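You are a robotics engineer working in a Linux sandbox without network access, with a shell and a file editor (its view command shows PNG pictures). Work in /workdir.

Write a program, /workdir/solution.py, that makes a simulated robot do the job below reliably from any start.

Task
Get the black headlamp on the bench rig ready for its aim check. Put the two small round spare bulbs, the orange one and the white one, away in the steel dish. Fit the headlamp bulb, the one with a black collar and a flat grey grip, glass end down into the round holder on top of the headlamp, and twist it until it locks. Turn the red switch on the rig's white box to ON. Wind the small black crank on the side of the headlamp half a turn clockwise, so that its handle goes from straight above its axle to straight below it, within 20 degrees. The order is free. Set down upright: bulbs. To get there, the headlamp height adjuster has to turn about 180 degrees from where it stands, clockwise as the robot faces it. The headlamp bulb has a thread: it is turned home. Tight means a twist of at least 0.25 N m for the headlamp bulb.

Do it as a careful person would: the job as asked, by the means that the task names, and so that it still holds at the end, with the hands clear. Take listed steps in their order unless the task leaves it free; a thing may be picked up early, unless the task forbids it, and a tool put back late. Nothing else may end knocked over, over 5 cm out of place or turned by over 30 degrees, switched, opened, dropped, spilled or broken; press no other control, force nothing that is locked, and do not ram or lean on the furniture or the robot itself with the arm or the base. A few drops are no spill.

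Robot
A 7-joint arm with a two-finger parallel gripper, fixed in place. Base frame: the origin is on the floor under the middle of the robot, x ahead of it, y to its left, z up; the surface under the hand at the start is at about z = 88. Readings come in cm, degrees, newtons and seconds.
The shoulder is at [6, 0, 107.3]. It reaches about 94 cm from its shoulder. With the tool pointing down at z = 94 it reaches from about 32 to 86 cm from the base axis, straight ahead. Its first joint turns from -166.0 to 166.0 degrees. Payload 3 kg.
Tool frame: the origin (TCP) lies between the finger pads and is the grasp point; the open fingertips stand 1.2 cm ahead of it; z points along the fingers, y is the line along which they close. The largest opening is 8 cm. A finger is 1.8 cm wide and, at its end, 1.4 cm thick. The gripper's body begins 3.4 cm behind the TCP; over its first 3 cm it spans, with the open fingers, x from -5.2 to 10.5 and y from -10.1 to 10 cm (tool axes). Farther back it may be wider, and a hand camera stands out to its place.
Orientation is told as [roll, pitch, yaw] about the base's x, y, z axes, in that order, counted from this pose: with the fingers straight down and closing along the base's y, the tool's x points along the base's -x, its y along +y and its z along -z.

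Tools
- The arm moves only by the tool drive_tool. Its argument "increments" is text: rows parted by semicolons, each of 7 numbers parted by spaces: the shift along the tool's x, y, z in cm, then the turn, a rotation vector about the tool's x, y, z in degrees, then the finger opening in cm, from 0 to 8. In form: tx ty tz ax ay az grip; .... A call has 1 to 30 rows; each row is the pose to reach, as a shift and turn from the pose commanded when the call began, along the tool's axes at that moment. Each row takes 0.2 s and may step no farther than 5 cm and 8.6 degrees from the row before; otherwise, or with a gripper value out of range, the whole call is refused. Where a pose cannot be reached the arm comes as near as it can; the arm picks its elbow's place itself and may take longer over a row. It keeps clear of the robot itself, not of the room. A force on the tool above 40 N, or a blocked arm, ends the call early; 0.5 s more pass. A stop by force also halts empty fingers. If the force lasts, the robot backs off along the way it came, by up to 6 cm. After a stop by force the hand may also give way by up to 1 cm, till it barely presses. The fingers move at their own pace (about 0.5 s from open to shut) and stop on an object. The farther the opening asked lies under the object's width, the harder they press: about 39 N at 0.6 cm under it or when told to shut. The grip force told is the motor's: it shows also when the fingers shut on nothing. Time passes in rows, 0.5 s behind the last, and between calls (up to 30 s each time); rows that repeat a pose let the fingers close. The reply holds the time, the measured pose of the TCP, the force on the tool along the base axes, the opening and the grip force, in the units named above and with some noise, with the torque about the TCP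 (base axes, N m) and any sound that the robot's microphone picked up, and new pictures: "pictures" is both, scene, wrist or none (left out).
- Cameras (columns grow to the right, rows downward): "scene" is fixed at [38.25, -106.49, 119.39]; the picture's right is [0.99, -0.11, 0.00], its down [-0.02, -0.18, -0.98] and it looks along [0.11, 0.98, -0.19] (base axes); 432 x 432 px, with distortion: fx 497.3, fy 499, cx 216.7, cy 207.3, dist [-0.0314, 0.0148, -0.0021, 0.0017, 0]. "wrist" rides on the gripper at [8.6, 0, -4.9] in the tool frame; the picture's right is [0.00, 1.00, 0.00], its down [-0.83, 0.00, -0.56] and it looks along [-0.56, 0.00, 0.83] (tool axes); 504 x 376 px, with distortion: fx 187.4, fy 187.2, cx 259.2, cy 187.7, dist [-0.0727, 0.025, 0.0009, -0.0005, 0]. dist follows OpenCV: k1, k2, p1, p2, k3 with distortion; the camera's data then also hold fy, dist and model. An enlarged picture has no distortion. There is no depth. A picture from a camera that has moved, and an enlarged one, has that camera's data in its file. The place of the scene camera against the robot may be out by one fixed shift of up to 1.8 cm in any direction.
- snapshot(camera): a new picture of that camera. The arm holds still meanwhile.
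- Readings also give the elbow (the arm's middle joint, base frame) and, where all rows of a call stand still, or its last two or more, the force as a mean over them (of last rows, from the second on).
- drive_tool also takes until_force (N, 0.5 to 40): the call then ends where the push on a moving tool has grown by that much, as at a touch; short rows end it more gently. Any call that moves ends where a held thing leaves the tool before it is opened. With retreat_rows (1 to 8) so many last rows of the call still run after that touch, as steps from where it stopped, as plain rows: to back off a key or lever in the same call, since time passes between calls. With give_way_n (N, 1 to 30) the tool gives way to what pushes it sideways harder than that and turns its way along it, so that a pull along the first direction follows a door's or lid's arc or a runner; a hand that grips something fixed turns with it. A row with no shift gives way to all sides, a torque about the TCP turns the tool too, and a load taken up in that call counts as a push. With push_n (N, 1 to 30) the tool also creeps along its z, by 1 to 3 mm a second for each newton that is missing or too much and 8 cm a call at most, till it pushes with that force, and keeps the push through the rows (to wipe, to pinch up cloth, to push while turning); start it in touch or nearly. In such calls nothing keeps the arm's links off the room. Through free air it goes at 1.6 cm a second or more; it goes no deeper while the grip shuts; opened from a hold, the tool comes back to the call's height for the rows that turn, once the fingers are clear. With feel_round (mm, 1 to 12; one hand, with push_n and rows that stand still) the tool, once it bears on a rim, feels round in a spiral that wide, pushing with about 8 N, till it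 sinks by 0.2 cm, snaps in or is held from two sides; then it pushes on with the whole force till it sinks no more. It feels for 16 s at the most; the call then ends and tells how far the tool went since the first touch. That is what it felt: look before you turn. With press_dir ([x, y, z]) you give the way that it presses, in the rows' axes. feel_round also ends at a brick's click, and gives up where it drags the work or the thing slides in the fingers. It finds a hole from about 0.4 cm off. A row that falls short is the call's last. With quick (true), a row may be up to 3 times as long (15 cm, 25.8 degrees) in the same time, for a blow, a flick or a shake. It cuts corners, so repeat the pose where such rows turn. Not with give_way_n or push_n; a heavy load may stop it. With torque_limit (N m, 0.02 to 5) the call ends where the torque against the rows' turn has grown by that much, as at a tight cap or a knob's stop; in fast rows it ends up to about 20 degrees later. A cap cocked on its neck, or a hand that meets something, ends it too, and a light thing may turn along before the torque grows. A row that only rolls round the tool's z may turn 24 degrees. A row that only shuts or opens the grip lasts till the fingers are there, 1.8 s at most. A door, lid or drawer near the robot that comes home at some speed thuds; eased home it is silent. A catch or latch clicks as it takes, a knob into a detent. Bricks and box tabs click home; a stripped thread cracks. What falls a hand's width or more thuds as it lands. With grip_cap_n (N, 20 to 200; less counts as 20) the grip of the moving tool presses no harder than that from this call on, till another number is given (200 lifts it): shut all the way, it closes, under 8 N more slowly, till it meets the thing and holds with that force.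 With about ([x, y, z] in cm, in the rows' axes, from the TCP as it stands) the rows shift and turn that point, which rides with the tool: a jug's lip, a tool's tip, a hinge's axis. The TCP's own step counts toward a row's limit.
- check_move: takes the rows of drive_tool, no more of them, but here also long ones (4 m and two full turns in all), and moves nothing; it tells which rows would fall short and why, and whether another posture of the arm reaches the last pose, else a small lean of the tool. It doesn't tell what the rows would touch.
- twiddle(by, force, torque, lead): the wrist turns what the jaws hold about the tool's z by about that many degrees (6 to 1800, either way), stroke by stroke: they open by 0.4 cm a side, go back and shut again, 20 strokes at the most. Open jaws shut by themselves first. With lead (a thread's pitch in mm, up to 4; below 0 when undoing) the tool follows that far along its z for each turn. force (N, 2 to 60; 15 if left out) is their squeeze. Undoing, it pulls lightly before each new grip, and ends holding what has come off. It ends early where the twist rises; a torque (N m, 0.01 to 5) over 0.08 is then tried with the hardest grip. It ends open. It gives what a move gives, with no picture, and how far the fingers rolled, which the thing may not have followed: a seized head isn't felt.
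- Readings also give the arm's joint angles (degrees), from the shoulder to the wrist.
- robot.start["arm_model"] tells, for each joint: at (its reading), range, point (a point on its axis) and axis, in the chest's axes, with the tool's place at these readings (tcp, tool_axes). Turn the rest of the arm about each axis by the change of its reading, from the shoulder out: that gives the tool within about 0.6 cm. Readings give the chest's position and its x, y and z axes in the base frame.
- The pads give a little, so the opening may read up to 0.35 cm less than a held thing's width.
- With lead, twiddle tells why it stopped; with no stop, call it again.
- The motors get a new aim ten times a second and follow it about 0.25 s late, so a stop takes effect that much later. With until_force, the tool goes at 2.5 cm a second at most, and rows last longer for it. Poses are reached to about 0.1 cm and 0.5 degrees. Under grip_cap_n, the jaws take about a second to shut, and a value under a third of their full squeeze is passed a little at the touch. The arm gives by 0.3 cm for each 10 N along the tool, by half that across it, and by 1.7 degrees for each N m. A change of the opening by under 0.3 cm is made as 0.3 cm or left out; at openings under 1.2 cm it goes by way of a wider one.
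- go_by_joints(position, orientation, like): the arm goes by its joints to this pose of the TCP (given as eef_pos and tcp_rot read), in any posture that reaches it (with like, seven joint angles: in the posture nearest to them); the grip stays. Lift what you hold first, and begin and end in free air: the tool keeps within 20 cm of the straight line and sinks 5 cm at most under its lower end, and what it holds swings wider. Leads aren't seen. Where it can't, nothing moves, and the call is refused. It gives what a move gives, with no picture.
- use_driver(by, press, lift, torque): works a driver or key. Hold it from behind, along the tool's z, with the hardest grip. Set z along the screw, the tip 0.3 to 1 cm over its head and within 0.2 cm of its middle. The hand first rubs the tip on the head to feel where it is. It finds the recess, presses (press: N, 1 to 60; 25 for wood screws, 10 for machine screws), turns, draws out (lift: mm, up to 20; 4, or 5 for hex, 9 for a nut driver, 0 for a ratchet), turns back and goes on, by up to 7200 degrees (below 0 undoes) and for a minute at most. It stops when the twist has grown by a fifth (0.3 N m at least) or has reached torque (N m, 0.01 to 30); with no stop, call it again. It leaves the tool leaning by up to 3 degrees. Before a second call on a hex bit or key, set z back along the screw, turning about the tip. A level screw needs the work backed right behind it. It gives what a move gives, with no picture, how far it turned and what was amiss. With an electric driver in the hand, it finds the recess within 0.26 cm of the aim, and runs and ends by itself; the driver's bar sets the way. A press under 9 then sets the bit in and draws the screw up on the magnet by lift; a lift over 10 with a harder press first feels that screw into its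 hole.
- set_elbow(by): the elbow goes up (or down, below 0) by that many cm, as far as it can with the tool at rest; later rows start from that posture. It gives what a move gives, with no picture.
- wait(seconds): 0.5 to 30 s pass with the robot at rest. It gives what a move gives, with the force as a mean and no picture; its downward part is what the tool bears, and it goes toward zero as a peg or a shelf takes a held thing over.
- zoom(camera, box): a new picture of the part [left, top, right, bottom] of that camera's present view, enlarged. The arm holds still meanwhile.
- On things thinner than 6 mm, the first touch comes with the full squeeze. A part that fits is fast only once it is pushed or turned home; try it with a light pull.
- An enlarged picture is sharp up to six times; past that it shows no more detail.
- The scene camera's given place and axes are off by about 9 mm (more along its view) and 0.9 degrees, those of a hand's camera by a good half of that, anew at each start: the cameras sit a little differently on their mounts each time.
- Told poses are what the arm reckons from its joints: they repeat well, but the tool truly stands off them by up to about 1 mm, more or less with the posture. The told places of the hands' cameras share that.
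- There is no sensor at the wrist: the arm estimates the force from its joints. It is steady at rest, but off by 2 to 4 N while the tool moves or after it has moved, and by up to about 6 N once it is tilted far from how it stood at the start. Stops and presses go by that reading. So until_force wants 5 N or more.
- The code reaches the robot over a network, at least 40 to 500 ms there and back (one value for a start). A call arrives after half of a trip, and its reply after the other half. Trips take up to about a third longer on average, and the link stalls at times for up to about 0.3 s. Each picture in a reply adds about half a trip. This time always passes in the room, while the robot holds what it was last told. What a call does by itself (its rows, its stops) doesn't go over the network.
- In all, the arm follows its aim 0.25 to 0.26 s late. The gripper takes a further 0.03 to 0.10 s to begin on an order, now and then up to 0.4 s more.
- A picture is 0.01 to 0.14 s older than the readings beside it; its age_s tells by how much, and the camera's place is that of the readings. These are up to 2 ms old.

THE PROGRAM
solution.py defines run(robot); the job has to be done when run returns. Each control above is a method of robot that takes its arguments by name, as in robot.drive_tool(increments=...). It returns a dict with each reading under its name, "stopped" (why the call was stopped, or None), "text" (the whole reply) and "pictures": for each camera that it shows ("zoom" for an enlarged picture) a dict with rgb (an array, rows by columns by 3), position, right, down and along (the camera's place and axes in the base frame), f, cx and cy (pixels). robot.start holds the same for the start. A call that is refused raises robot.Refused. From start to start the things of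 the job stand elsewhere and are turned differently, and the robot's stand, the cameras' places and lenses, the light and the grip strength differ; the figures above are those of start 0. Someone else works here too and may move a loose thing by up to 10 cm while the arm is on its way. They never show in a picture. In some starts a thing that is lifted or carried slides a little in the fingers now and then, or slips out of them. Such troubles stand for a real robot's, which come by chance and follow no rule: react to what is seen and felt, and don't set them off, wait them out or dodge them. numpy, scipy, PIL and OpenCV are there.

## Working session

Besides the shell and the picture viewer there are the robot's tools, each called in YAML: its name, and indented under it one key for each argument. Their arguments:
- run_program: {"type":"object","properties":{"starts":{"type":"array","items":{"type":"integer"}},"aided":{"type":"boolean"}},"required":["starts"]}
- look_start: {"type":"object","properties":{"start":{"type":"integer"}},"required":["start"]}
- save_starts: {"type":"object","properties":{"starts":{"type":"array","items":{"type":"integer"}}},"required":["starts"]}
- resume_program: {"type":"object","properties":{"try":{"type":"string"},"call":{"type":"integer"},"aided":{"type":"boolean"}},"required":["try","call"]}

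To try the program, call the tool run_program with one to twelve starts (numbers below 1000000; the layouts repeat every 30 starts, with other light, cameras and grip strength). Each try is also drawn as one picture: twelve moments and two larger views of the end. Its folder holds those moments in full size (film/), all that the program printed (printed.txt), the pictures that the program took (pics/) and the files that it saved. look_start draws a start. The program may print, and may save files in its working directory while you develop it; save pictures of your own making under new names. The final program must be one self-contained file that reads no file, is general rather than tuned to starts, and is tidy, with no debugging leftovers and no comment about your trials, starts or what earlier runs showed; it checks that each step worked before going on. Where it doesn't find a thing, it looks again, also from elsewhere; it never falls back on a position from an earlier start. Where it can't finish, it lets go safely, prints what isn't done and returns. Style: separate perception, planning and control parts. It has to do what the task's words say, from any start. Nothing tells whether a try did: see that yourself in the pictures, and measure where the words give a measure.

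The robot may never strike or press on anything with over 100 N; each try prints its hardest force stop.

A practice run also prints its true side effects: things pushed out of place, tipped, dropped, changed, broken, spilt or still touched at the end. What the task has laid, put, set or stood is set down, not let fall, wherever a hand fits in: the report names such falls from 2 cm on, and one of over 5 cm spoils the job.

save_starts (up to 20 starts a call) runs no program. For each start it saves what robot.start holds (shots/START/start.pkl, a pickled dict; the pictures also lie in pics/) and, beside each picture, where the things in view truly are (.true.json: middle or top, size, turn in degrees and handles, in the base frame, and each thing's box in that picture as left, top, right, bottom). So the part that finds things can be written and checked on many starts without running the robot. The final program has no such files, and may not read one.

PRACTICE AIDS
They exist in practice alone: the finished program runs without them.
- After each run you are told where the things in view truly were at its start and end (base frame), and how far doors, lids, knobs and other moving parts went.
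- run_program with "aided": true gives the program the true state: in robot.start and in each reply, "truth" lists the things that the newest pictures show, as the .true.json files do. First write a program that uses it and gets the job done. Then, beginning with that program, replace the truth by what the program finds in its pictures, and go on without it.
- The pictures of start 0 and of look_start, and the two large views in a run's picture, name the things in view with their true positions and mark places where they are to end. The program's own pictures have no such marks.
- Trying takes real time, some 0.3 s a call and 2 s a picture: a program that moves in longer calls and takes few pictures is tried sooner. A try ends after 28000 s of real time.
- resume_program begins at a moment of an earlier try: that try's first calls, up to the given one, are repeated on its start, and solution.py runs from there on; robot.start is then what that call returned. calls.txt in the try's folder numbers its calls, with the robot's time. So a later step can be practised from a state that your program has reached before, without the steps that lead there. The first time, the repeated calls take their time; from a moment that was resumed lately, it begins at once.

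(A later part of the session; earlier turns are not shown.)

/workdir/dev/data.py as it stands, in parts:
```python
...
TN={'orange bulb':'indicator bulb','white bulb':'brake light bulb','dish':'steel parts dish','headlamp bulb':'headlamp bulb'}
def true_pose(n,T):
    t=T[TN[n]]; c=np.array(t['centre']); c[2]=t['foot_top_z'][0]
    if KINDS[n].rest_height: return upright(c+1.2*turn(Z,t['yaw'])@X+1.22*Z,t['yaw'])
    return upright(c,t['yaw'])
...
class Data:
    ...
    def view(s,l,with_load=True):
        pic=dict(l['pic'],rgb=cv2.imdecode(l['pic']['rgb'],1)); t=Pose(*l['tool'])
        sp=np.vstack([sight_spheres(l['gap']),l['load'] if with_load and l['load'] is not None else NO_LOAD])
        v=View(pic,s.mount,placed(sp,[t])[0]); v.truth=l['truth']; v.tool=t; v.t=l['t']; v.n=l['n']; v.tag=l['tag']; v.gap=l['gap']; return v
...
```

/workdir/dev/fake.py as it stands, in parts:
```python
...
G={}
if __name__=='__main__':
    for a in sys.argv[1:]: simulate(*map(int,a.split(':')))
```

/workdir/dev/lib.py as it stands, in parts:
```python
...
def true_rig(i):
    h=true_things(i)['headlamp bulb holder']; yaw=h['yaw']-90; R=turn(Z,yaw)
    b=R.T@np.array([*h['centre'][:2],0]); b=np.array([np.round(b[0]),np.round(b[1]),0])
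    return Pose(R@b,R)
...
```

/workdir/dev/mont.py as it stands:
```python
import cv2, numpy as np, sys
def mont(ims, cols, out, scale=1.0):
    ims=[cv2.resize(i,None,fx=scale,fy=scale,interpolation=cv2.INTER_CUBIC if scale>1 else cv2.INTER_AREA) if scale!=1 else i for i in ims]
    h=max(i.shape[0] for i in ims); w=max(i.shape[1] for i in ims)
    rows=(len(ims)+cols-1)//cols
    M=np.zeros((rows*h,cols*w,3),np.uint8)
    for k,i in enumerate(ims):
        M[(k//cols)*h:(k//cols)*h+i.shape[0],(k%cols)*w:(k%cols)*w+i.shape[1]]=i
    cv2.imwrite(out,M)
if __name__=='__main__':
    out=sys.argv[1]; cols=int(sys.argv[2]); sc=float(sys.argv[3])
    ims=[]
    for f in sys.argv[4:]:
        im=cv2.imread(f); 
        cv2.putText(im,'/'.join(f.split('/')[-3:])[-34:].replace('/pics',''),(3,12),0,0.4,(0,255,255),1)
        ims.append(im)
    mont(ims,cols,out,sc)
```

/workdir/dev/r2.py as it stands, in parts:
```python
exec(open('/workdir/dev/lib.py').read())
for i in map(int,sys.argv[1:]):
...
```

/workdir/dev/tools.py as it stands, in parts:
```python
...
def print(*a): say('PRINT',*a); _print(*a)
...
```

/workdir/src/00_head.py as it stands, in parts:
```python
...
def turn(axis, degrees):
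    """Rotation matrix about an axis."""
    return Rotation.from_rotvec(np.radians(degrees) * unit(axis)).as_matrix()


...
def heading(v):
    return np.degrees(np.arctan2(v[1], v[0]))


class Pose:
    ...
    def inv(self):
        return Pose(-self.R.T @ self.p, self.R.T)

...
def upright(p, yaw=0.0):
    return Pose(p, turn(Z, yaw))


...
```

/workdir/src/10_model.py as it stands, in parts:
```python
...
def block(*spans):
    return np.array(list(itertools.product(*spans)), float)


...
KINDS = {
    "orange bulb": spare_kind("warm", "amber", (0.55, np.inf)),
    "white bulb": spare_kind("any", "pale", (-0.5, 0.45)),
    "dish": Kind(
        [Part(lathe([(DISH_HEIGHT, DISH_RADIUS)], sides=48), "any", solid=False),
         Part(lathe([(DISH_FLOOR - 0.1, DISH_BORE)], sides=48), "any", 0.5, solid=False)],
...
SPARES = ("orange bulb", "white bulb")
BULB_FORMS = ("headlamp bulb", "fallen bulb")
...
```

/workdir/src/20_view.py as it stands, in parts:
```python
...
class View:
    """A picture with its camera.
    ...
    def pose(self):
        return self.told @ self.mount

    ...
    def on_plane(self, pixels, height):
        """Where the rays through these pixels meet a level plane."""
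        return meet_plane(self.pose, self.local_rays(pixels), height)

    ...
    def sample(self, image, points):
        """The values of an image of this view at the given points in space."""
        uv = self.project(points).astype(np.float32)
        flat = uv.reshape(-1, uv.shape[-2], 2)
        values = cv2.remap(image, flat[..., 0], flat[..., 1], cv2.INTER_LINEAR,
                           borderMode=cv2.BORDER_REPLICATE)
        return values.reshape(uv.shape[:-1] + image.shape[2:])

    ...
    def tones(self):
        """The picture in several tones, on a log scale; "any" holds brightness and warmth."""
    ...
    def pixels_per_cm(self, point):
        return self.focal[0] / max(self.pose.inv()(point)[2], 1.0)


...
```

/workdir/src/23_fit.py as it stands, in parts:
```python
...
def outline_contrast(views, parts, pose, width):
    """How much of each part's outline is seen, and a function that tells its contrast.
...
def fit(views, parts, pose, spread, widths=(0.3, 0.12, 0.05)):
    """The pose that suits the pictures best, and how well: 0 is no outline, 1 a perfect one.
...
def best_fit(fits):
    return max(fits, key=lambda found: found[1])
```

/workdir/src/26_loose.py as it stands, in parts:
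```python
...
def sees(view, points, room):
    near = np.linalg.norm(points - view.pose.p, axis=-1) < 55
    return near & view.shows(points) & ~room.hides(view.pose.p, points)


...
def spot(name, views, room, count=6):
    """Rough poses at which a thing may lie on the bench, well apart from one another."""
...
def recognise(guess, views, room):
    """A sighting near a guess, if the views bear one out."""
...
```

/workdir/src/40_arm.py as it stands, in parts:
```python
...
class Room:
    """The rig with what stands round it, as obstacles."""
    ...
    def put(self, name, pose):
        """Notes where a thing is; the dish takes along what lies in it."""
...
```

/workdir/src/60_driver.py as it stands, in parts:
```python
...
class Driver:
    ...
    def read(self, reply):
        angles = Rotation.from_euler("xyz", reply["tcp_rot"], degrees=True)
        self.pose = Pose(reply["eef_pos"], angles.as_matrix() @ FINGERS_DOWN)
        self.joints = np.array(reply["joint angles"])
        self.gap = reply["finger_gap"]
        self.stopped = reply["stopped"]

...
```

View /workdir/runs/043_start229/film.png

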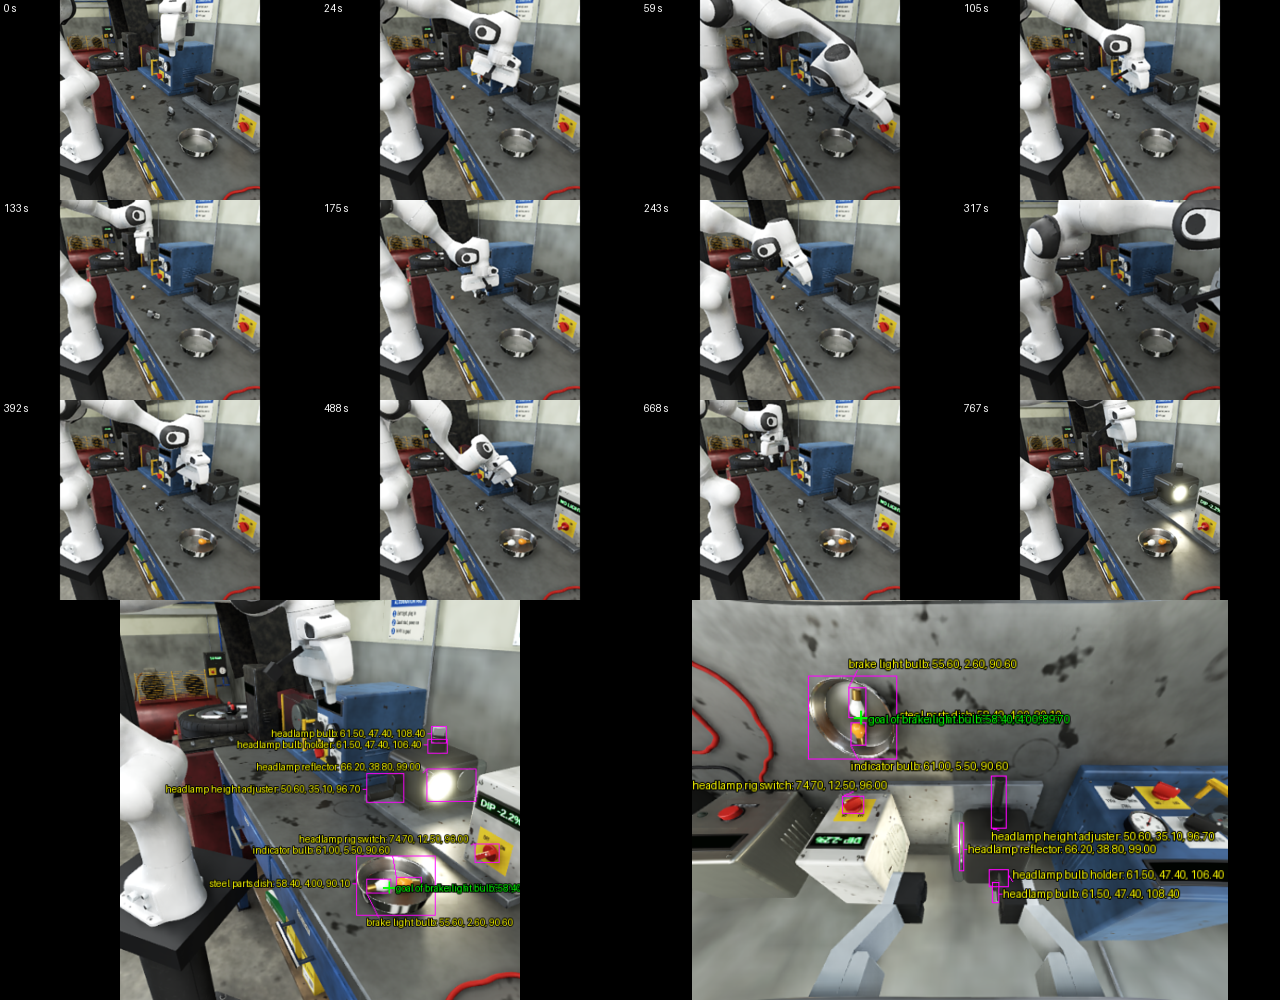

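```bash
cd /workdir/runs/043_start220/pics && python3 /workdir/dev/mont.py /tmp/m1.png 3 0.8 090_zoom.png 098_zoom.png 099_wrist.png 100_zoom.png 101_zoom.png 104_zoom.png; cd /workdir/runs/043_start229/pics && python3 /workdir/dev/mont.py /tmp/m2.png 5 0.6 095_zoom.png 100_zoom.png 118_wrist.png 120_zoom.png 121_zoom.png 124_zoom.png 125_wrist.png 126_zoom.png 128_zoom.png 129_zoom.png 138_wrist.png 139_zoom.png 167_zoom.png 168_wrist.png 170_zoom.png 171_wrist.png 172_zoom.png 177_zoom.png 178_wrist.png 179_zoom.png 205_zoom.png 206_wrist.png 207_zoom.png 212_zoom.png 213_wrist.png
```

```text
(no output)
```

View /tmp/m1.png

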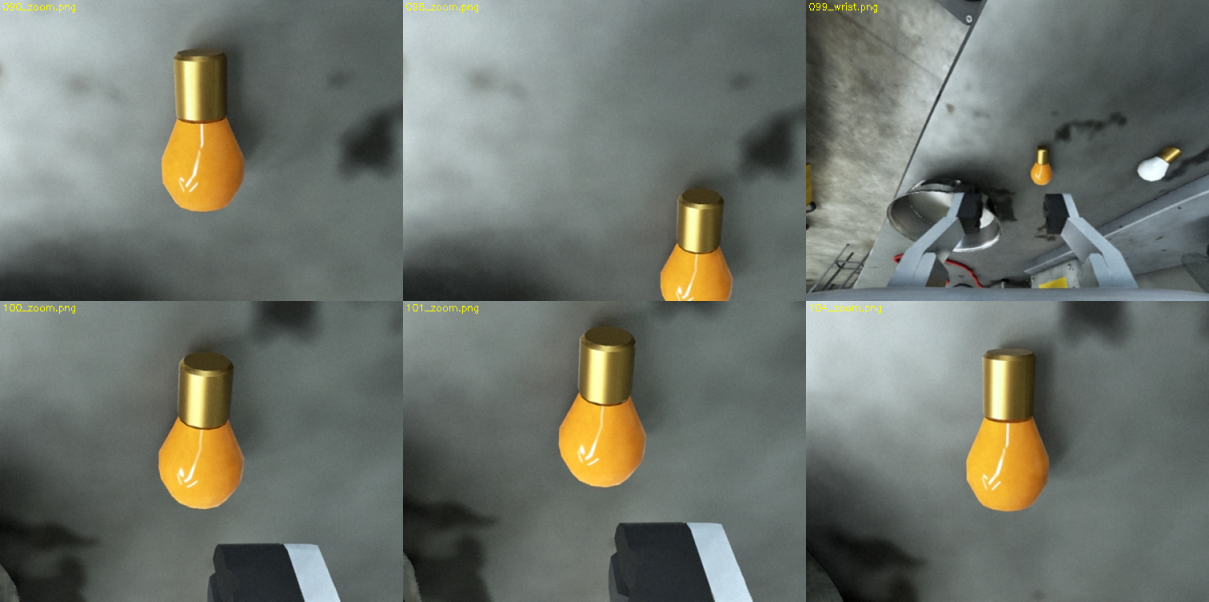

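View /tmp/m2.png

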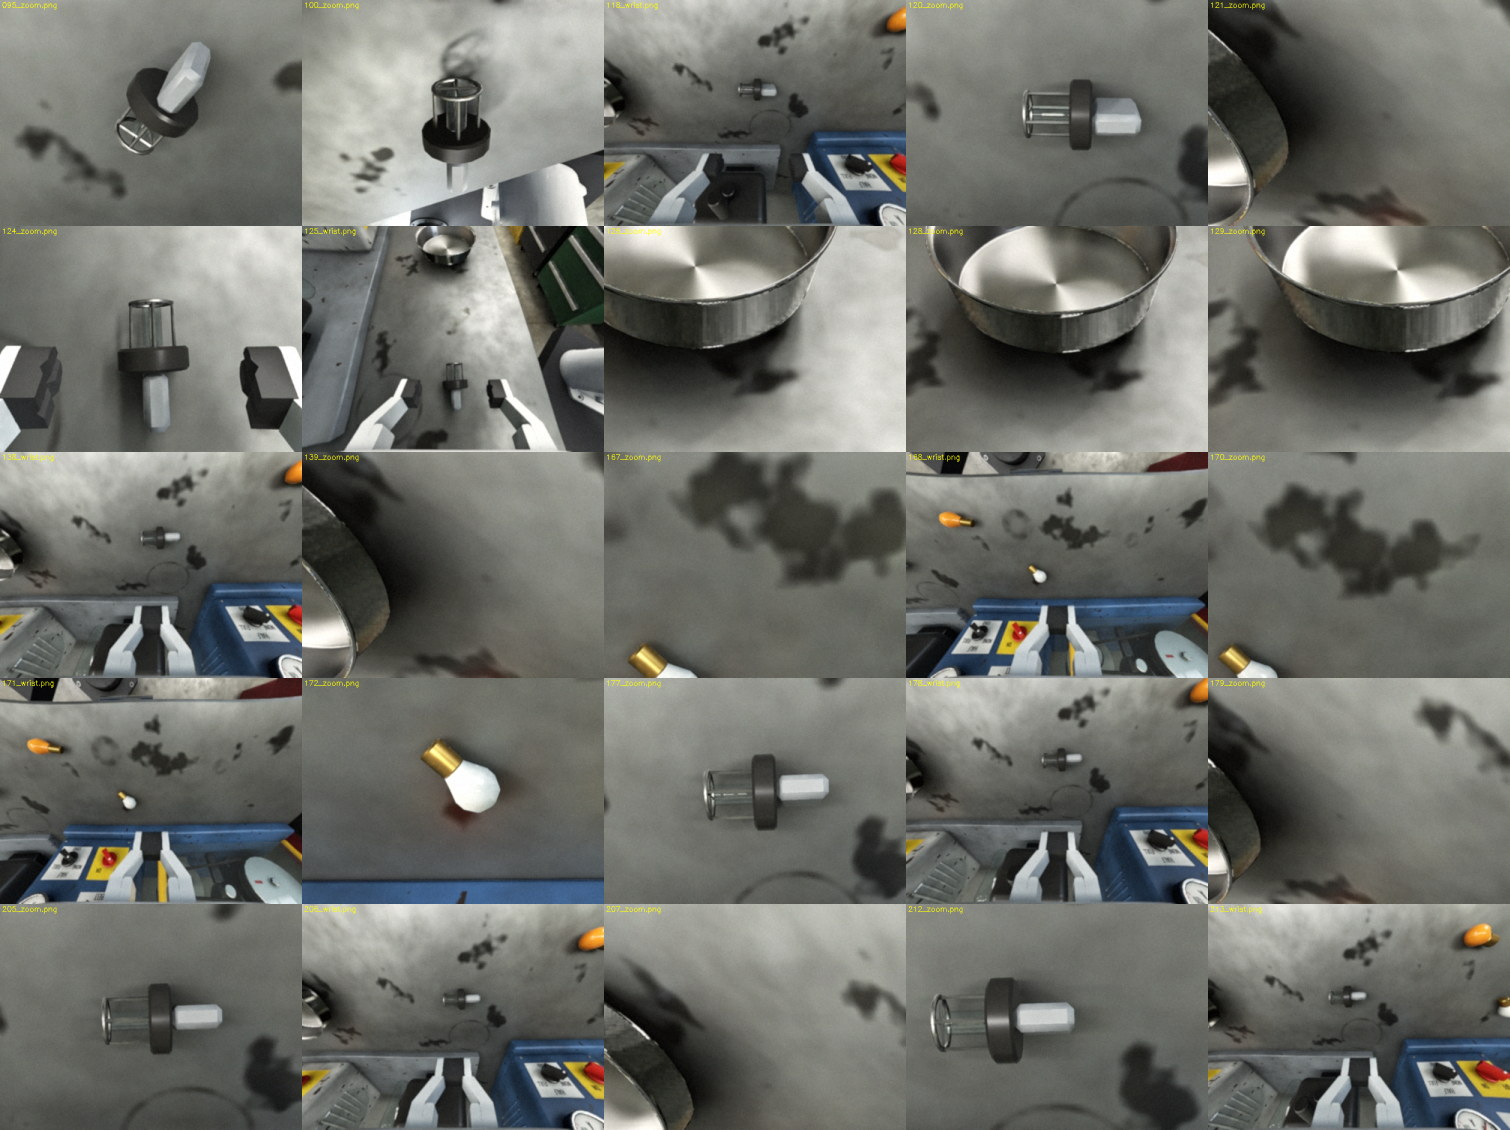

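```bash
cd /workdir && cat src/20_view.py src/23_fit.py dev/lib.py; cat runs/043_start229/pics/177_zoom.json
```

```text
# ======================================================================================
# Perception
# ======================================================================================

class View:
    """A picture with its camera.

    `mount` corrects the told place of the camera; `hand` holds spheres that block its sight.
    """

    def __init__(self, picture, mount=Pose(), hand=()):
        self.rgb = np.ascontiguousarray(picture["rgb"])
        axes = np.column_stack([picture["right"], picture["down"], picture["along"]])
        self.told = Pose(picture["position"], Rotation.from_matrix(axes).as_matrix())
        self.focal = np.array([picture["f"], picture.get("fy", picture["f"])], float)
        self.centre = np.array([picture["cx"], picture["cy"]], float)
        self.dist = np.array(picture.get("dist", np.zeros(5)), float)
        self.size = np.array(self.rgb.shape[1::-1])
        self.mount = mount
        self.open_sight = self._sight_past(np.reshape(hand, (-1, 4)))

    def _sight_past(self, spheres):
        """For each block of 4 by 4 pixels, whether its ray misses all the spheres."""
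        pixels = np.stack(np.meshgrid(*(np.arange(1.5, n + 4, 4) for n in self.size)), -1)
        centres = self.pose.inv()(spheres[:, :3])
        along = np.maximum(unit(self.local_rays(pixels)) @ centres.T, 0)
        return np.all(np.sum(centres ** 2, 1) - along ** 2 > (spheres[:, 3] + 0.25) ** 2, -1)

    @property
    def pose(self):
        return self.told @ self.mount

    def _distort(self, x, y):
        k1, k2, p1, p2, k3 = self.dist
        r2 = np.minimum(x * x + y * y, 4.0)
        radial = 1 + r2 * (k1 + r2 * (k2 + r2 * k3))
        return (x * radial + 2 * p1 * x * y + p2 * (r2 + 2 * x * x),
                y * radial + p1 * (r2 + 2 * y * y) + 2 * p2 * x * y)

    def project(self, points):
        local = self.pose.inv()(points)
        depth = np.maximum(local[..., 2], 1e-3)
        xy = np.stack(self._distort(local[..., 0] / depth, local[..., 1] / depth), -1)
        return xy * self.focal + self.centre

    def local_rays(self, pixels):
        seen = (np.asarray(pixels, float) - self.centre) / self.focal
        xy = seen.copy()
        for _ in range(12):
            xy += seen - np.stack(self._distort(xy[..., 0], xy[..., 1]), -1)
        return np.concatenate([xy, np.ones_like(xy[..., :1])], -1)

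    def on_plane(self, pixels, height):
        """Where the rays through these pixels meet a level plane."""
        return meet_plane(self.pose, self.local_rays(pixels), height)

    def shows(self, points, margin=2.0):
        """Whether the points lie in the picture and clear of the hand."""
        uv = self.project(points)
        inside = np.all((uv >= margin) & (uv <= self.size - 1 - margin), -1)
        inside &= self.pose.inv()(points)[..., 2] > 1.0
        blocks = (np.clip(uv, 0, self.size - 1) // 4).astype(int)
        return inside & self.open_sight[blocks[..., 1], blocks[..., 0]]

    def sample(self, image, points):
        """The values of an image of this view at the given points in space."""
        uv = self.project(points).astype(np.float32)
        flat = uv.reshape(-1, uv.shape[-2], 2)
        values = cv2.remap(image, flat[..., 0], flat[..., 1], cv2.INTER_LINEAR,
                           borderMode=cv2.BORDER_REPLICATE)
        return values.reshape(uv.shape[:-1] + image.shape[2:])

    def tones(self):
        """The picture in several tones, on a log scale; "any" holds brightness and warmth."""
        red, green, blue = np.moveaxis(np.log(self.rgb.astype(np.float32) + 8.0), -1, 0)
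        light, warm = (red + green + blue) / 3, red - blue
        light -= np.median(light)
        return {"light": light, "dark": -light, "warm": warm, "cool": -warm, "red": red - green,
                "amber": np.minimum(3 * (red - green), green - blue), "pale": light - np.abs(warm),
                "edge": 3 * np.abs(light - blur(light, 1.5)), "any": np.dstack([light, warm])}

    def pixels_per_cm(self, point):
        return self.focal[0] / max(self.pose.inv()(point)[2], 1.0)


def meet_plane(camera, local_rays, height):
    rays = local_rays @ camera.R.T
    return camera.p + rays * ((height - camera.p[2]) / rays[..., 2])[..., None]


def level_grid(frame, x_range, y_range, height, step):
    """Points of a level grid in a frame; rows run along its x and columns along its y."""
    xs, ys = np.meshgrid(np.arange(*x_range, step), np.arange(*y_range, step), indexing="ij")
    return frame(np.stack([xs, ys, np.full_like(xs, height)], -1))


def blur(image, sigma):
    return cv2.GaussianBlur(image, (0, 0), sigma)



def climb(score, guesses, spread, rounds=7, count=240, shrink=0.6):
    """The parameters that score best, sought ever closer round the best guesses so far."""
    random = np.random.default_rng(0)
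    tries = np.atleast_2d(guesses).astype(float)
    for k in range(rounds + 1):
        scores = np.concatenate([score(part) for part in np.array_split(tries, len(tries) // 2000 + 1)])
        order = np.argsort(-scores)[:8]
        best, top = tries[order], scores[order[0]]
        noise = random.normal(size=(count, tries.shape[1])) * np.multiply(spread, shrink ** k)
        tries = np.vstack([best, best[np.arange(count) % len(best)] + noise])
    return best[0], top


# ---- Fitting the outline of a thing to pictures --------------------------------------

def outline(parts, eye, count=48):
    """For each part, points on the visible stretches of its outline and the ways outward."""
    middles = [part.corners.mean(0) for part in parts]
    ahead = unit(np.mean(middles, 0) - eye)
    across = np.linalg.svd(ahead[None])[2][1:]

    def flat(points):
        return (100 * (points - eye) @ across.T / ((points - eye) @ ahead)[:, None]).astype(np.float32)

    rings = [part.corners[cv2.convexHull(flat(part.corners), returnPoints=False)[:, 0]] for part in parts]
    edges = []
    for ring, middle in zip(rings, middles):
        closed = np.vstack([ring, ring[:1]])
        marks = np.append(0, np.cumsum(np.linalg.norm(np.diff(flat(closed), axis=0), axis=1)))
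        at = (np.arange(count) + 0.5) / count * marks[-1]
        points = np.column_stack([np.interp(at, marks, column) for column in closed.T])
        outward = unit(np.cross(np.diff(closed, axis=0)[np.searchsorted(marks, at) - 1], points - eye))
        outward *= np.sign(np.sum(outward * (points - middle), 1, keepdims=True))
        seen = np.ones(count, bool)
        for other, cover, its_middle in zip(parts, rings, middles):
            if other.solid and np.linalg.norm(its_middle - eye) < np.linalg.norm(middle - eye):
                seen &= [cv2.pointPolygonTest(flat(cover), point.tolist(), False) < 0 for point in flat(points)]
        edges.append((points[seen], outward[seen]))
    return edges


def outline_contrast(views, parts, pose, width):
    """How much of each part's outline is seen, and a function that tells its contrast.

    The function takes small changes of the pose, and gives a row of parts for each.
    """
    probes, seen_points = [], np.full(len(parts), 4.0)
    for view in views:
        for k, (points, outward) in enumerate(outline(parts, pose.inv()(view.pose.p))):
            seen = view.shows(pose(points))
            if seen.sum() > 3:
                scale = view.pixels_per_cm(pose(points[seen]).mean(0))
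                reach = max(width, 1.2 / scale) * outward[seen]
                image = blur(view.tones[parts[k].tone], max(0.6 * width * scale, 0.7))
                probes.append((view, image, k, np.vstack([points[seen] - reach, points[seen] + reach])))
                seen_points[k] += seen.sum()

    def contrast(changes):
        turns, total = from_rotvec(changes[:, 3:]), np.zeros((len(changes), len(parts)))
        for view, image, k, points in probes:
            moved = pose(np.einsum("mij,nj->mni", turns, points) + changes[:, None, :3])
            inner, outer = np.split(view.sample(image, moved), 2, axis=1)
            step = np.linalg.norm(inner - outer, axis=-1) if image.ndim == 3 else inner - outer
            total[:, k] += np.sum(step / (np.abs(step) + 0.25), 1)
        return total / seen_points

    return seen_points, contrast


def fit(views, parts, pose, spread, widths=(0.3, 0.12, 0.05)):
    """The pose that suits the pictures best, and how well: 0 is no outline, 1 a perfect one.

    `spread` tells how far off the first pose may be, along and about its own axes.
    """
    for width in widths:
        seen_points, contrast = outline_contrast(views, parts, pose, width)
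        weights = seen_points * [part.weight for part in parts]
        change, _ = climb(lambda changes: contrast(changes) @ weights, np.zeros(6),
                          np.multiply(spread, width / widths[0]), 6, 160)
        pose = pose.nudged(change)
    each = np.maximum(contrast(change[None])[0], 0.01)
    return pose, np.exp(np.average(np.log(each), weights=weights))


def best_fit(fits):
    return max(fits, key=lambda found: found[1])
import glob,pickle,json,sys,time
for f in sorted(glob.glob('/workdir/src/*.py')): exec(compile(open(f).read(),f,'exec'))
np.set_printoptions(precision=2,suppress=True,linewidth=170)
def true_things(i):
    T={}
    for c in ['scene','wrist']:
        for t in json.load(open(f'/workdir/shots/{i%30}/pics/000_{c}.true.json'))['things']: T[t['name']]=t
    return T
def true_rig(i):
    h=true_things(i)['headlamp bulb holder']; yaw=h['yaw']-90; R=turn(Z,yaw)
    b=R.T@np.array([*h['centre'][:2],0]); b=np.array([np.round(b[0]),np.round(b[1]),0])
    return Pose(R@b,R)
def start(i): return pickle.load(open(f'/workdir/shots/{i}/start.pkl','rb'))
def save(path,rgb,s=1):
    im=rgb[...,::-1] if rgb.ndim==3 else rgb
    cv2.imwrite(path,cv2.resize(np.ascontiguousarray(im),None,fx=s,fy=s,interpolation=cv2.INTER_CUBIC))
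def grid_img(ims,cols):
    h=max(i.shape[0] for i in ims); w=max(i.shape[1] for i in ims); rows=(len(ims)+cols-1)//cols
    M=np.zeros((rows*h,cols*w,3),np.uint8)
    for k,i in enumerate(ims): M[(k//cols)*h:(k//cols)*h+i.shape[0],(k%cols)*w:(k%cols)*w+i.shape[1]]=i
    return M
{"position": [29.4, 23.1, 108.89], "right": [-0.6996, 0.7144, -0.003], "down": [0.589, 0.5793, 0.5634], "along": [0.4044, 0.3924, -0.8262], "f": 587.3, "cx": 267.2, "cy": 353.2, "age_s": 0.086}
```

```bash
cd /workdir && cat > dev/f2.py <<'EOF'
exec(open('/workdir/dev/lib.py').read())
def load(run,n):
    j=json.load(open(f'/workdir/runs/{run}/pics/{n}.json')); j['rgb']=cv2.imread(f'/workdir/runs/{run}/pics/{n}.png')[...,::-1]
    return View(j)
kind=KINDS['fallen bulb']
if __name__=='__main__':
  for n,c,g in [('120_zoom',(292,192),(360,196)),('177_zoom',(267,188),(335,180)),('205_zoom',(267,190),(335,188)),('212_zoom',(160,192),(235,188)),('124_zoom',(255,218),(260,290))]:
    v=load('043_start229',n); p=v.on_plane(np.array(c),89.96); q=v.on_plane(np.array(g),89.96)
    guess=upright(p,heading(q-p))
    rolled=[[replace(part,corners=part.corners@turn(X,roll).T) for part in kind.parts] for roll in kind.rolls]
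    fits=[fit([v],parts,guess,(0.4,0.4,0,*kind.play)) for parts in rolled]
    k=int(np.argmax([f[1] for f in fits])); pose,qq=fits[k]
    sp,con=outline_contrast([v],rolled[k],pose,0.05)
    warmth=np.median(v.sample(v.tones['warm'],pose(kind.marks[0][1])))
    print(n,np.array([f[1] for f in fits]),'parts',con(np.zeros((1,6)))[0],sp,'warm %.2f'%warmth,(guess.inv()@pose).p, v.rgb[c[1],c[0]],v.rgb[c[1]-90,c[0]])
EOF
python3 dev/f2.py
```

```text
120_zoom [0.45 0.41 0.41 0.43] parts [0.49 0.41 0.42] [52. 42. 52.] warm 0.09 [-0.05  0.01  0.  ] [121 119 117] [120 120 115]
177_zoom [0.38 0.32 0.32 0.32] parts [0.37 0.25 0.4 ] [52. 44. 52.] warm 0.07 [-0.02 -0.17 -0.01] [124 123 121] [126 127 122]
205_zoom [0.38 0.4  0.4  0.4 ] parts [0.52 0.14 0.37] [52. 42. 52.] warm 0.07 [-0.04 -0.08 -0.01] [107 104 104] [106 108 103]
212_zoom [0.42 0.36 0.41 0.41] parts [0.52 0.21 0.48] [42. 52. 52.] warm 0.06 [ 0.11 -0.1  -0.  ] [164 162 163] [112 112 105]
124_zoom [0.5  0.42 0.45 0.41] parts [0.5  0.46 0.51] [52. 44. 52.] warm 0.10 [ 0.08  0.04 -0.06] [56 55 53] [98 98 93]
```

View /workdir/runs/043_start229/pics/177_zoom.png

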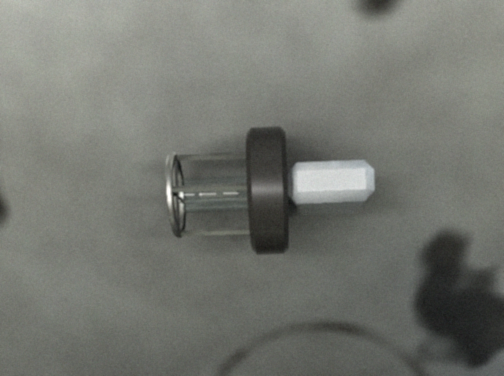

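```bash
cd /workdir && cat dev/f1.py | head -40; grep -l FALLEN runs/*/out.txt; cat dev/data.py | head -30
```

```text
exec(open('/workdir/dev/data.py').read())
D=Data('021_start19'); V=D.views('search/survey'); T=V[0].truth
D.room.put('dish',true_pose('dish',T))
print(D.rig.inv()(T['headlamp bulb']['centre']))
for k in range(3):
    v=V[8*k:8*k+8]; t=time.time()
    for form in BULB_FORMS:
        for g in spot(form,v,D.room):
            s=recognise(g,v,D.room); P=D.rig.inv()@(s or g).pose
            if s or form!='headlamp bulb': print(form,P.p,round(heading(P.R[:,0])),round(np.degrees(np.arcsin(P.R[2,0]))),s and round(s.quality,2))
    print(time.time()-t)
runs/022_start19/out.txt
runs/022_start22/out.txt
runs/023_start22/out.txt
runs/023_start3/out.txt
runs/025_start62/out.txt
runs/032_start73/out.txt
runs/035_start212/out.txt
runs/042_start212/out.txt
exec(open('/workdir/dev/lib.py').read())
import os
TN={'orange bulb':'indicator bulb','white bulb':'brake light bulb','dish':'steel parts dish','headlamp bulb':'headlamp bulb'}
def true_pose(n,T):
    t=T[TN[n]]; c=np.array(t['centre']); c[2]=t['foot_top_z'][0]
    if KINDS[n].rest_height: return upright(c+1.2*turn(Z,t['yaw'])@X+1.22*Z,t['yaw'])
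    return upright(c,t['yaw'])
def perr(n,P,T):
    Q=true_pose(n,T); e=Q.inv()@P; return e.p,wrap(heading(e.R[:,0]),360 if KINDS[n].rest_height else 180) if n!='dish' else 0
class Data:
        path=path if path.startswith('/') else '/workdir/runs/'+path
        s.i=int(path.split('start')[-1]); s.L=pickle.load(open(path+'/log.pkl','rb')); s.rig=true_rig(s.i)
        m=s.L[-1]['mount']; s.mount=Pose(*m); s.room=Room(s.rig,np.array([6,0,107.3]))
    def view(s,l,with_load=True):
        pic=dict(l['pic'],rgb=cv2.imdecode(l['pic']['rgb'],1)); t=Pose(*l['tool'])
        sp=np.vstack([sight_spheres(l['gap']),l['load'] if with_load and l['load'] is not None else NO_LOAD])
        v=View(pic,s.mount,placed(sp,[t])[0]); v.truth=l['truth']; v.tool=t; v.t=l['t']; v.n=l['n']; v.tag=l['tag']; v.gap=l['gap']; return v
    def views(s,tag,cam=None,with_load=True):
        return [s.view(l,with_load) for l in s.L if tag in l['tag'] and l['cam']!='scene' and (cam is None or l['cam']==cam)]
    def at(s,n,with_load=True): return s.view([l for l in s.L if l['n']==n and l['cam']!='scene'][0],with_load)
def draw(v,parts,pose,s=1,g=0.75):
    im=cv2.resize(np.clip(255*(v.rgb/255.)**g,0,255).astype(np.uint8),None,fx=s,fy=s,interpolation=cv2.INTER_AREA if s<1 else cv2.INTER_LINEAR)
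    for P,_ in (outline(parts,pose.inv()(v.pose.p)) if pose is not None else []):
        if len(P):
            for uv,ok in zip((v.project(pose(P))+.5)*s-.5,v.shows(pose(P))): cv2.circle(im,tuple(np.round(uv*16).astype(int).tolist()),16,(0,255,0) if ok else (255,0,0),-1,cv2.LINE_AA,4)
    return im
```

```bash
cd /workdir && cat > dev/f3.py <<'EOF'
exec(open('/workdir/dev/data.py').read())
kind=KINDS['fallen bulb']
def score(v,pose,rolls,play):
    rolled=[[replace(part,corners=part.corners@turn(X,roll).T) for part in kind.parts] for roll in rolls]
    return best_fit(fit([v],parts,pose,(0.4,0.4,0,*play)) for parts in rolled)
OPTS=[((0,45,90,135),(0,10,12)),((0,45,90,135),(20,10,12)),((0,30,60,90,120,150),(20,10,12))]
runs=sys.argv[1:]
for run in runs:
    D=Data(run); done=set(); cnt=0
    for l in D.L:
        t=l['truth'].get('headlamp bulb')
        if l['cam']=='scene' or not t or abs(t['tilt']-90)>15 or abs(t['centre'][2]-89.97)>0.3 or (l['load'] is not None and len(l['load'])): continue
        v=D.view(l); c=np.array(t['centre'])
        if not sees(v,c[None],D.room).all() or v.pixels_per_cm(c)<8: continue
        key=(l['cam'],*np.round(v.pose.p/2),*np.round(c))
        if key in done: continue
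        done.add(key); cnt+=1
        if cnt>9: break
        c[2]=89.96
        rough=max(((fit([v],kind.parts,upright(c,y),(0.3,0.3,0,0,0,12),(0.3,0.12))) for y in range(0,360,20)),key=lambda f:f[1])[0]
        g=upright(rough.p+(0.2,-0.2,0),heading(rough.R[:,0])+6)
        res=[score(v,g,*o) for o in OPTS]
        neg=[]
        if l['cam']=='wrist':
            for s in spot('fallen bulb',[v],D.room,4):
                if np.linalg.norm(s.pose.p-c)>5 and sees(v,s.pose(kind.parts[0].corners),D.room).mean()>0.4: neg.append([score(v,s.pose,*o)[1] for o in OPTS])
        print(run,l['n'],l['cam'],'%.0f'%v.pixels_per_cm(c),'q',np.array([r[1] for r in res]),'err',np.array([np.linalg.norm(r[0].p-c) for r in res]),'pitch',np.array([np.degrees(np.arcsin(r[0].R[2,0])) for r in res]).round(0),'neg',np.max(neg,0) if neg else '',flush=True)
EOF
(timeout 560 python3 dev/f3.py 022_start19 022_start22 023_start22 023_start3 > /tmp/a.txt 2>&1 &  timeout 560 python3 dev/f3.py 025_start62 032_start73 035_start212 042_start212 > /tmp/b.txt 2>&1; wait); cat /tmp/a.txt /tmp/b.txt | cut -c1-150
```

```text
022_start19 97 zoom 30 q [0.49 0.5  0.49] err [0.09 0.08 0.08] pitch [0. 0. 0.] neg 
022_start19 102 zoom 31 q [0.53 0.52 0.52] err [0.06 0.07 0.06] pitch [-1.  0. -1.] neg 
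022_start19 113 zoom 29 q [0.43 0.44 0.43] err [0.04 0.03 0.03] pitch [-3. -2. -2.] neg 
022_start19 114 wrist 10 q [0.49 0.49 0.49] err [0.29 0.3  0.3 ] pitch [-11. -13. -12.] neg [0.29 0.28 0.36]
022_start19 118 zoom 28 q [0.51 0.51 0.51] err [0.07 0.07 0.1 ] pitch [1. 1. 1.] neg 
022_start19 134 wrist 10 q [0.56 0.57 0.57] err [0.12 0.11 0.13] pitch [-12. -11. -11.] neg [0.26 0.28 0.28]
022_start19 135 zoom 30 q [0.43 0.44 0.44] err [0.1  0.09 0.1 ] pitch [-8. -8. -8.] neg 
022_start19 139 zoom 30 q [0.5  0.49 0.49] err [0.09 0.09 0.09] pitch [-4. -4. -4.] neg 
022_start19 140 wrist 12 q [0.51 0.51 0.51] err [0.02 0.02 0.03] pitch [-3. -3. -3.] neg [0.49 0.51 0.51]
022_start22 69 wrist 9 q [0.07 0.07 0.07] err [2.47 2.45 2.45] pitch [-21. -21. -21.] neg [0.35 0.37 0.38]
022_start22 81 wrist 13 q [0.52 0.52 0.53] err [0.11 0.09 0.08] pitch [-1. -0. -0.] neg [0.28 0.29 0.29]
022_start22 86 wrist 11 q [0.62 0.62 0.62] err [0.11 0.09 0.1 ] pitch [-0. -0. -0.] neg [0.26 0.29 0.29]
022_start22 121 wrist 12 q [0.56 0.57 0.57] err [0.09 0.06 0.09] pitch [-1. -1. -1.] neg [0.26 0.26 0.28]
022_start22 169 wrist 13 q [0.56 0.56 0.56] err [0.08 0.12 0.12] pitch [-0. -0. -0.] neg [0.28 0.28 0.28]
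022_start22 276 wrist 11 q [0.61 0.61 0.61] err [0.15 0.09 0.08] pitch [-1. -1. -1.] neg [0.27 0.27 0.27]
023_start22 51 wrist 8 q [0.51 0.52 0.52] err [0.09 0.12 0.12] pitch [5. 7. 7.] neg [0.37 0.37 0.37]
023_start22 52 zoom 30 q [0.49 0.5  0.5 ] err [0.09 0.09 0.1 ] pitch [0. 1. 0.] neg 
023_start22 56 zoom 28 q [0.35 0.36 0.37] err [0.06 0.1  0.1 ] pitch [ 8. 10.  9.] neg 
023_start22 57 wrist 12 q [0.46 0.46 0.47] err [0.01 0.6  0.07] pitch [10. -5.  8.] neg [0.32 0.37 0.37]
023_start22 74 wrist 9 q [0.54 0.56 0.56] err [0.2  0.16 0.16] pitch [-11. -11. -12.] neg [0.29 0.3  0.3 ]
023_start22 75 zoom 30 q [0.41 0.42 0.42] err [0.14 0.14 0.17] pitch [-9. -9. -9.] neg 
023_start22 79 zoom 30 q [0.6  0.59 0.59] err [0.02 0.02 0.02] pitch [0. 0. 0.] neg 
023_start22 113 zoom 29 q [0.47 0.53 0.53] err [0.04 0.04 0.04] pitch [1. 1. 1.] neg 
023_start22 117 zoom 28 q [0.48 0.52 0.52] err [0.02 0.02 0.02] pitch [0. 1. 1.] neg 
023_start3 52 wrist 9 q [0.53 0.54 0.54] err [0.09 0.07 0.07] pitch [2. 0. 1.] neg [0.35 0.36 0.38]
023_start3 53 zoom 30 q [0.45 0.5  0.5 ] err [0.09 0.06 0.06] pitch [-0. -1. -1.] neg 
023_start3 59 zoom 30 q [0.51 0.51 0.52] err [0.23 0.2  0.21] pitch [-1. -1. -2.] neg 
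023_start3 90 wrist 9 q [0.44 0.5  0.5 ] err [0.32 0.23 0.23] pitch [-3. -4. -4.] neg [0.36 0.36 0.36]
023_start3 92 zoom 29 q [0.38 0.47 0.46] err [0.2  0.16 0.16] pitch [-9. -3. -4.] neg 
023_start3 116 zoom 31 q [0.43 0.54 0.55] err [0.15 0.11 0.12] pitch [15. 15. 15.] neg 
023_start3 117 wrist 9 q [0.44 0.49 0.51] err [0.22 0.09 0.15] pitch [11. 14. 17.] neg [0.32 0.34 0.35]
023_start3 122 zoom 30 q [0.47 0.53 0.47] err [0.12 0.13 0.17] pitch [15. 15. 15.] neg 
023_start3 123 wrist 11 q [0.5  0.51 0.51] err [0.12 0.13 0.13] pitch [17. 16. 16.] neg [0.39 0.4  0.4 ]
025_start62 50 wrist 8 q [0.43 0.45 0.45] err [0.13 0.15 0.13] pitch [-1. -1. -2.] neg [0.3  0.31 0.33]
025_start62 51 zoom 30 q [0.4  0.45 0.45] err [0.1  0.11 0.11] pitch [-1. -0. -1.] neg 
025_start62 71 wrist 9 q [0.48 0.48 0.48] err [0.17 0.17 0.15] pitch [2. 3. 3.] neg [0.3  0.32 0.34]
025_start62 72 zoom 30 q [0.46 0.52 0.52] err [0.21 0.21 0.21] pitch [-0. -3. -3.] neg 
025_start62 86 wrist 8 q [0.51 0.51 0.52] err [0.1  0.11 0.13] pitch [1. 1. 1.] neg [0.34 0.35 0.35]
025_start62 96 zoom 30 q [0.44 0.52 0.52] err [0.19 0.18 0.18] pitch [ 1. -6. -6.] neg 
025_start62 97 wrist 10 q [0.48 0.5  0.5 ] err [0.15 0.19 0.19] pitch [3. 2. 2.] neg [0.31 0.28 0.32]
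025_start62 101 zoom 30 q [0.57 0.57 0.57] err [0.14 0.14 0.12] pitch [-6. -6. -6.] neg 
025_start62 131 zoom 29 q [0.48 0.51 0.51] err [0.06 0.08 0.08] pitch [-1.  0.  0.] neg 
032_start73 51 zoom 30 q [0.52 0.55 0.55] err [0.15 0.11 0.11] pitch [2. 2. 1.] neg 
032_start73 55 zoom 31 q [0.52 0.53 0.53] err [0.14 0.15 0.15] pitch [-0. -0. -0.] neg 
032_start73 56 wrist 10 q [0.52 0.53 0.53] err [0.13 0.14 0.14] pitch [-6. -6. -6.] neg [0.43 0.44 0.44]
032_start73 62 zoom 30 q [0.54 0.53 0.53] err [0.12 0.12 0.12] pitch [-6. -6. -6.] neg 
032_start73 78 wrist 9 q [0.48 0.48 0.48] err [0.14 0.2  0.2 ] pitch [-7. -8. -8.] neg [0.37 0.37 0.37]
032_start73 79 zoom 29 q [0.4  0.41 0.42] err [0.05 0.05 0.05] pitch [-6. -6. -6.] neg 
032_start73 85 zoom 30 q [0.53 0.53 0.53] err [0.09 0.1  0.1 ] pitch [0. 0. 0.] neg 
035_start212 48 wrist 8 q [0.53 0.54 0.54] err [0.17 0.15 0.15] pitch [1. 1. 1.] neg [0.32 0.35 0.35]
035_start212 49 zoom 30 q [0.5  0.54 0.54] err [0.17 0.15 0.16] pitch [0. 0. 0.] neg 
035_start212 61 wrist 9 q [0.58 0.59 0.59] err [0.31 0.33 0.3 ] pitch [-10.  -9.  -9.] neg [0.34 0.34 0.34]
035_start212 62 zoom 30 q [0.46 0.47 0.47] err [0.23 0.2  0.2 ] pitch [-7. -7. -7.] neg 
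042_start212 0 wrist 9 q [0.56 0.58 0.58] err [0.3  0.35 0.35] pitch [14. 11. 12.] neg 
042_start212 25 wrist 8 q [0.49 0.49 0.5 ] err [0.32 0.34 0.34] pitch [-6. -4. -5.] neg [0.26 0.28 0.27]
042_start212 45 zoom 30 q [0.5  0.52 0.52] err [0.15 0.15 0.15] pitch [-3. -3. -3.] neg 
```

```bash
cd /workdir && cat > dev/f4.py <<'EOF'
exec(open('/workdir/dev/f2.py').read().split("if __name__")[0])
room=Room(true_rig(229),np.array([6,0,107.3])); room.put('dish',upright([58.4,4.0,88]))
def score(v,pose,play):
    rolled=[[replace(part,corners=part.corners@turn(X,roll).T) for part in kind.parts] for roll in kind.rolls]
    return best_fit(fit([v],parts,pose,(0.4,0.4,0,*play)) for parts in rolled)
for n,c,g in [('120_zoom',(292,192),(360,196)),('177_zoom',(267,188),(335,180)),('205_zoom',(267,190),(335,188)),('212_zoom',(160,192),(235,188))]:
    v=load('043_start229',n); p=v.on_plane(np.array(c),89.96); q=v.on_plane(np.array(g),89.96); G=upright(p,heading(q-p))
    print(n,p,'%.0f'%heading(q-p),[round(float(score(v,G,pl)[1]),2) for pl in [(0,10,12),(20,10,12)]])
for n in ['118_wrist','138_wrist','178_wrist','206_wrist','213_wrist','217_wrist']:
    v=load('043_start229',n); print(n)
    for form in BULB_FORMS:
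      for k,s in enumerate(spot(form,[v],room)):
        d=np.linalg.norm((s.pose.p-G.p)[:2])
        if d<5: print('  ',form,k,'d %.1f'%d,heading(s.pose.R[:,0]).round(),[round(float(score(v,s.pose,pl)[1]),2) for pl in [(0,10,12),(20,10,12)]] if form!='headlamp bulb' else recognise(s,[v],room))
EOF
python3 dev/f4.py
```

```text
120_zoom [35.02 27.66 89.96] 131 [0.45, 0.48]
177_zoom [33.99 27.51 89.96] 141 [0.38, 0.41]
205_zoom [34.   27.6  89.96] 136 [0.4, 0.5]
212_zoom [34.14 27.43 89.96] 138 [0.42, 0.51]
118_wrist
   fallen bulb 2 d 0.6 140.0 [0.44, 0.45]
138_wrist
178_wrist
206_wrist
213_wrist
217_wrist
```

```bash
cd /workdir && cat > dev/f5.py <<'EOF'
exec(open('/workdir/dev/data.py').read())
exec(open('/workdir/dev/f2.py').read().split("if __name__")[0].split('\n',1)[1])
cases=[]
for run in '021_start19 022_start19 022_start22 023_start22 023_start3 025_start62 032_start73 035_start212 042_start212'.split():
    D=Data(run); done=set(); got=[]
    for l in D.L:
        t=l['truth'].get('headlamp bulb')
        if l['cam']!='wrist' or not t or abs(t['tilt']-90)>20 or abs(t['centre'][2]-89.97)>0.5 or (l['load'] is not None and len(l['load'])): continue
        v=D.view(l); c=np.array(t['centre'])
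        if not sees(v,c+np.array([[3,0,0],[-3,0,0],[0,3,0],[0,-3,0]]),D.room).all() or v.pixels_per_cm(c)<6: continue
        key=(*np.round(v.pose.p/3),*np.round(c/2))
        if key in done: continue
        done.add(key); room=Room(D.rig,np.array([6,0,107.3]))
        for n in ('dish',*SPARES):
            if TN[n] in l['truth']: room.put(n,true_pose(n,l['truth']))
        got.append((run+':%d'%l['n'],v,c,room))
    cases+=got[::max(1,len(got)//6)][:7]
room=Room(true_rig(229),np.array([6,0,107.3])); room.put('dish',upright([58.4,4.0,88]))
for n in ['138','178','206','213','142','146','155','158']: 
    v=load('043_start229',n+'_wrist'); c=np.array([34.05,27.5,89.96])
    if sees(v,c[None],room).all(): cases.append(('229:'+n,v,c,room))
collar=("dark", block([0], np.linspace(-1.5, 1.5, 5), [1])); edge=("edge", block((-3, -2, 3), (-1.2, 0, 1.2), [0]))
tab=("light", block((1.3,2.0,2.7),[0],[0.4])); cage=("edge",block((-3,-2),(-1.2,0,1.2),[0]))
M={'old':[collar,edge],'c+t':[collar,tab],'c+t+cage':[collar,tab,cage],'c+t+e':[collar,tab,edge],'t+e':[tab,edge]}
R=[]
for name,v,c,room in cases:
    row=[]
    for k,m in M.items():
        KINDS['fallen bulb'].marks=m
        g=spot('fallen bulb',[v],room,12); d=[np.linalg.norm((s.pose.p-c)[:2]) for s in g]
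        row.append(next((i for i,x in enumerate(d) if x<1.3),99))
    R.append(row)
    if max(row)>1: print(name,'%.0f'%v.pixels_per_cm(c),row,flush=True)
R=np.array(R); print(list(M),len(R),'top1',(R<1).sum(0),'top3',(R<3).sum(0),'top6',(R<6).sum(0))
EOF
timeout 570 python3 dev/f5.py
```

```text
021_start19:51 8 [99, 8, 1, 4, 99]
021_start19:58 12 [0, 10, 4, 3, 11]
021_start19:64 7 [1, 5, 9, 6, 5]
021_start19:80 7 [0, 99, 3, 1, 1]
021_start19:86 6 [0, 8, 3, 1, 1]
021_start19:104 9 [0, 99, 1, 0, 0]
022_start19:96 7 [1, 3, 1, 0, 0]
022_start19:134 10 [0, 4, 0, 0, 0]
022_start19:158 12 [99, 99, 99, 99, 99]
022_start19:172 12 [99, 99, 99, 99, 99]
022_start19:177 12 [99, 99, 99, 99, 99]
022_start19:212 10 [99, 99, 99, 99, 99]
022_start19:240 7 [99, 99, 9, 7, 9]
022_start22:66 6 [99, 99, 99, 99, 99]
022_start22:77 6 [99, 99, 99, 99, 99]
022_start22:86 11 [4, 6, 2, 2, 99]
022_start22:121 13 [0, 2, 0, 0, 0]
023_start22:51 8 [0, 3, 0, 0, 0]
023_start22:74 9 [1, 99, 0, 0, 0]
023_start22:118 12 [2, 99, 2, 0, 2]
023_start22:144 6 [9, 3, 99, 99, 99]
023_start22:183 10 [5, 2, 4, 2, 4]
023_start22:236 8 [3, 1, 1, 0, 0]
023_start22:260 11 [99, 4, 99, 99, 0]
023_start3:52 9 [1, 99, 1, 0, 0]
023_start3:90 9 [2, 99, 0, 1, 0]
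023_start3:99 6 [0, 6, 0, 0, 0]
023_start3:105 7 [0, 5, 2, 0, 1]
023_start3:110 7 [0, 1, 5, 0, 0]
023_start3:117 9 [0, 8, 0, 0, 0]
023_start3:123 11 [0, 6, 0, 2, 1]
025_start62:50 8 [5, 0, 2, 1, 0]
025_start62:86 8 [99, 8, 4, 3, 6]
025_start62:130 8 [2, 9, 2, 1, 99]
025_start62:324 11 [0, 99, 0, 99, 99]
025_start62:344 11 [1, 99, 99, 99, 99]
025_start62:364 11 [99, 8, 99, 99, 99]
032_start73:50 8 [0, 99, 0, 0, 2]
032_start73:56 11 [4, 5, 3, 0, 4]
032_start73:78 9 [0, 5, 2, 0, 0]
035_start212:61 9 [0, 2, 0, 0, 0]
042_start212:0 9 [0, 9, 0, 99, 4]
042_start212:19 7 [0, 6, 3, 0, 0]
042_start212:25 8 [0, 99, 0, 0, 0]
229:138 10 [11, 7, 1, 2, 9]
229:178 10 [9, 8, 3, 1, 8]
229:206 9 [8, 10, 2, 1, 9]
229:213 9 [99, 7, 4, 5, 99]
229:142 5 [99, 0, 4, 4, 99]
229:146 4 [99, 99, 99, 99, 99]
229:155 9 [99, 1, 4, 2, 4]
229:158 6 [5, 3, 7, 99, 99]
['old', 'c+t', 'c+t+cage', 'c+t+e', 't+e'] 55 top1 [21  3 14 22 20] top3 [30 11 29 34 27] top6 [36 21 41 39 32]
```

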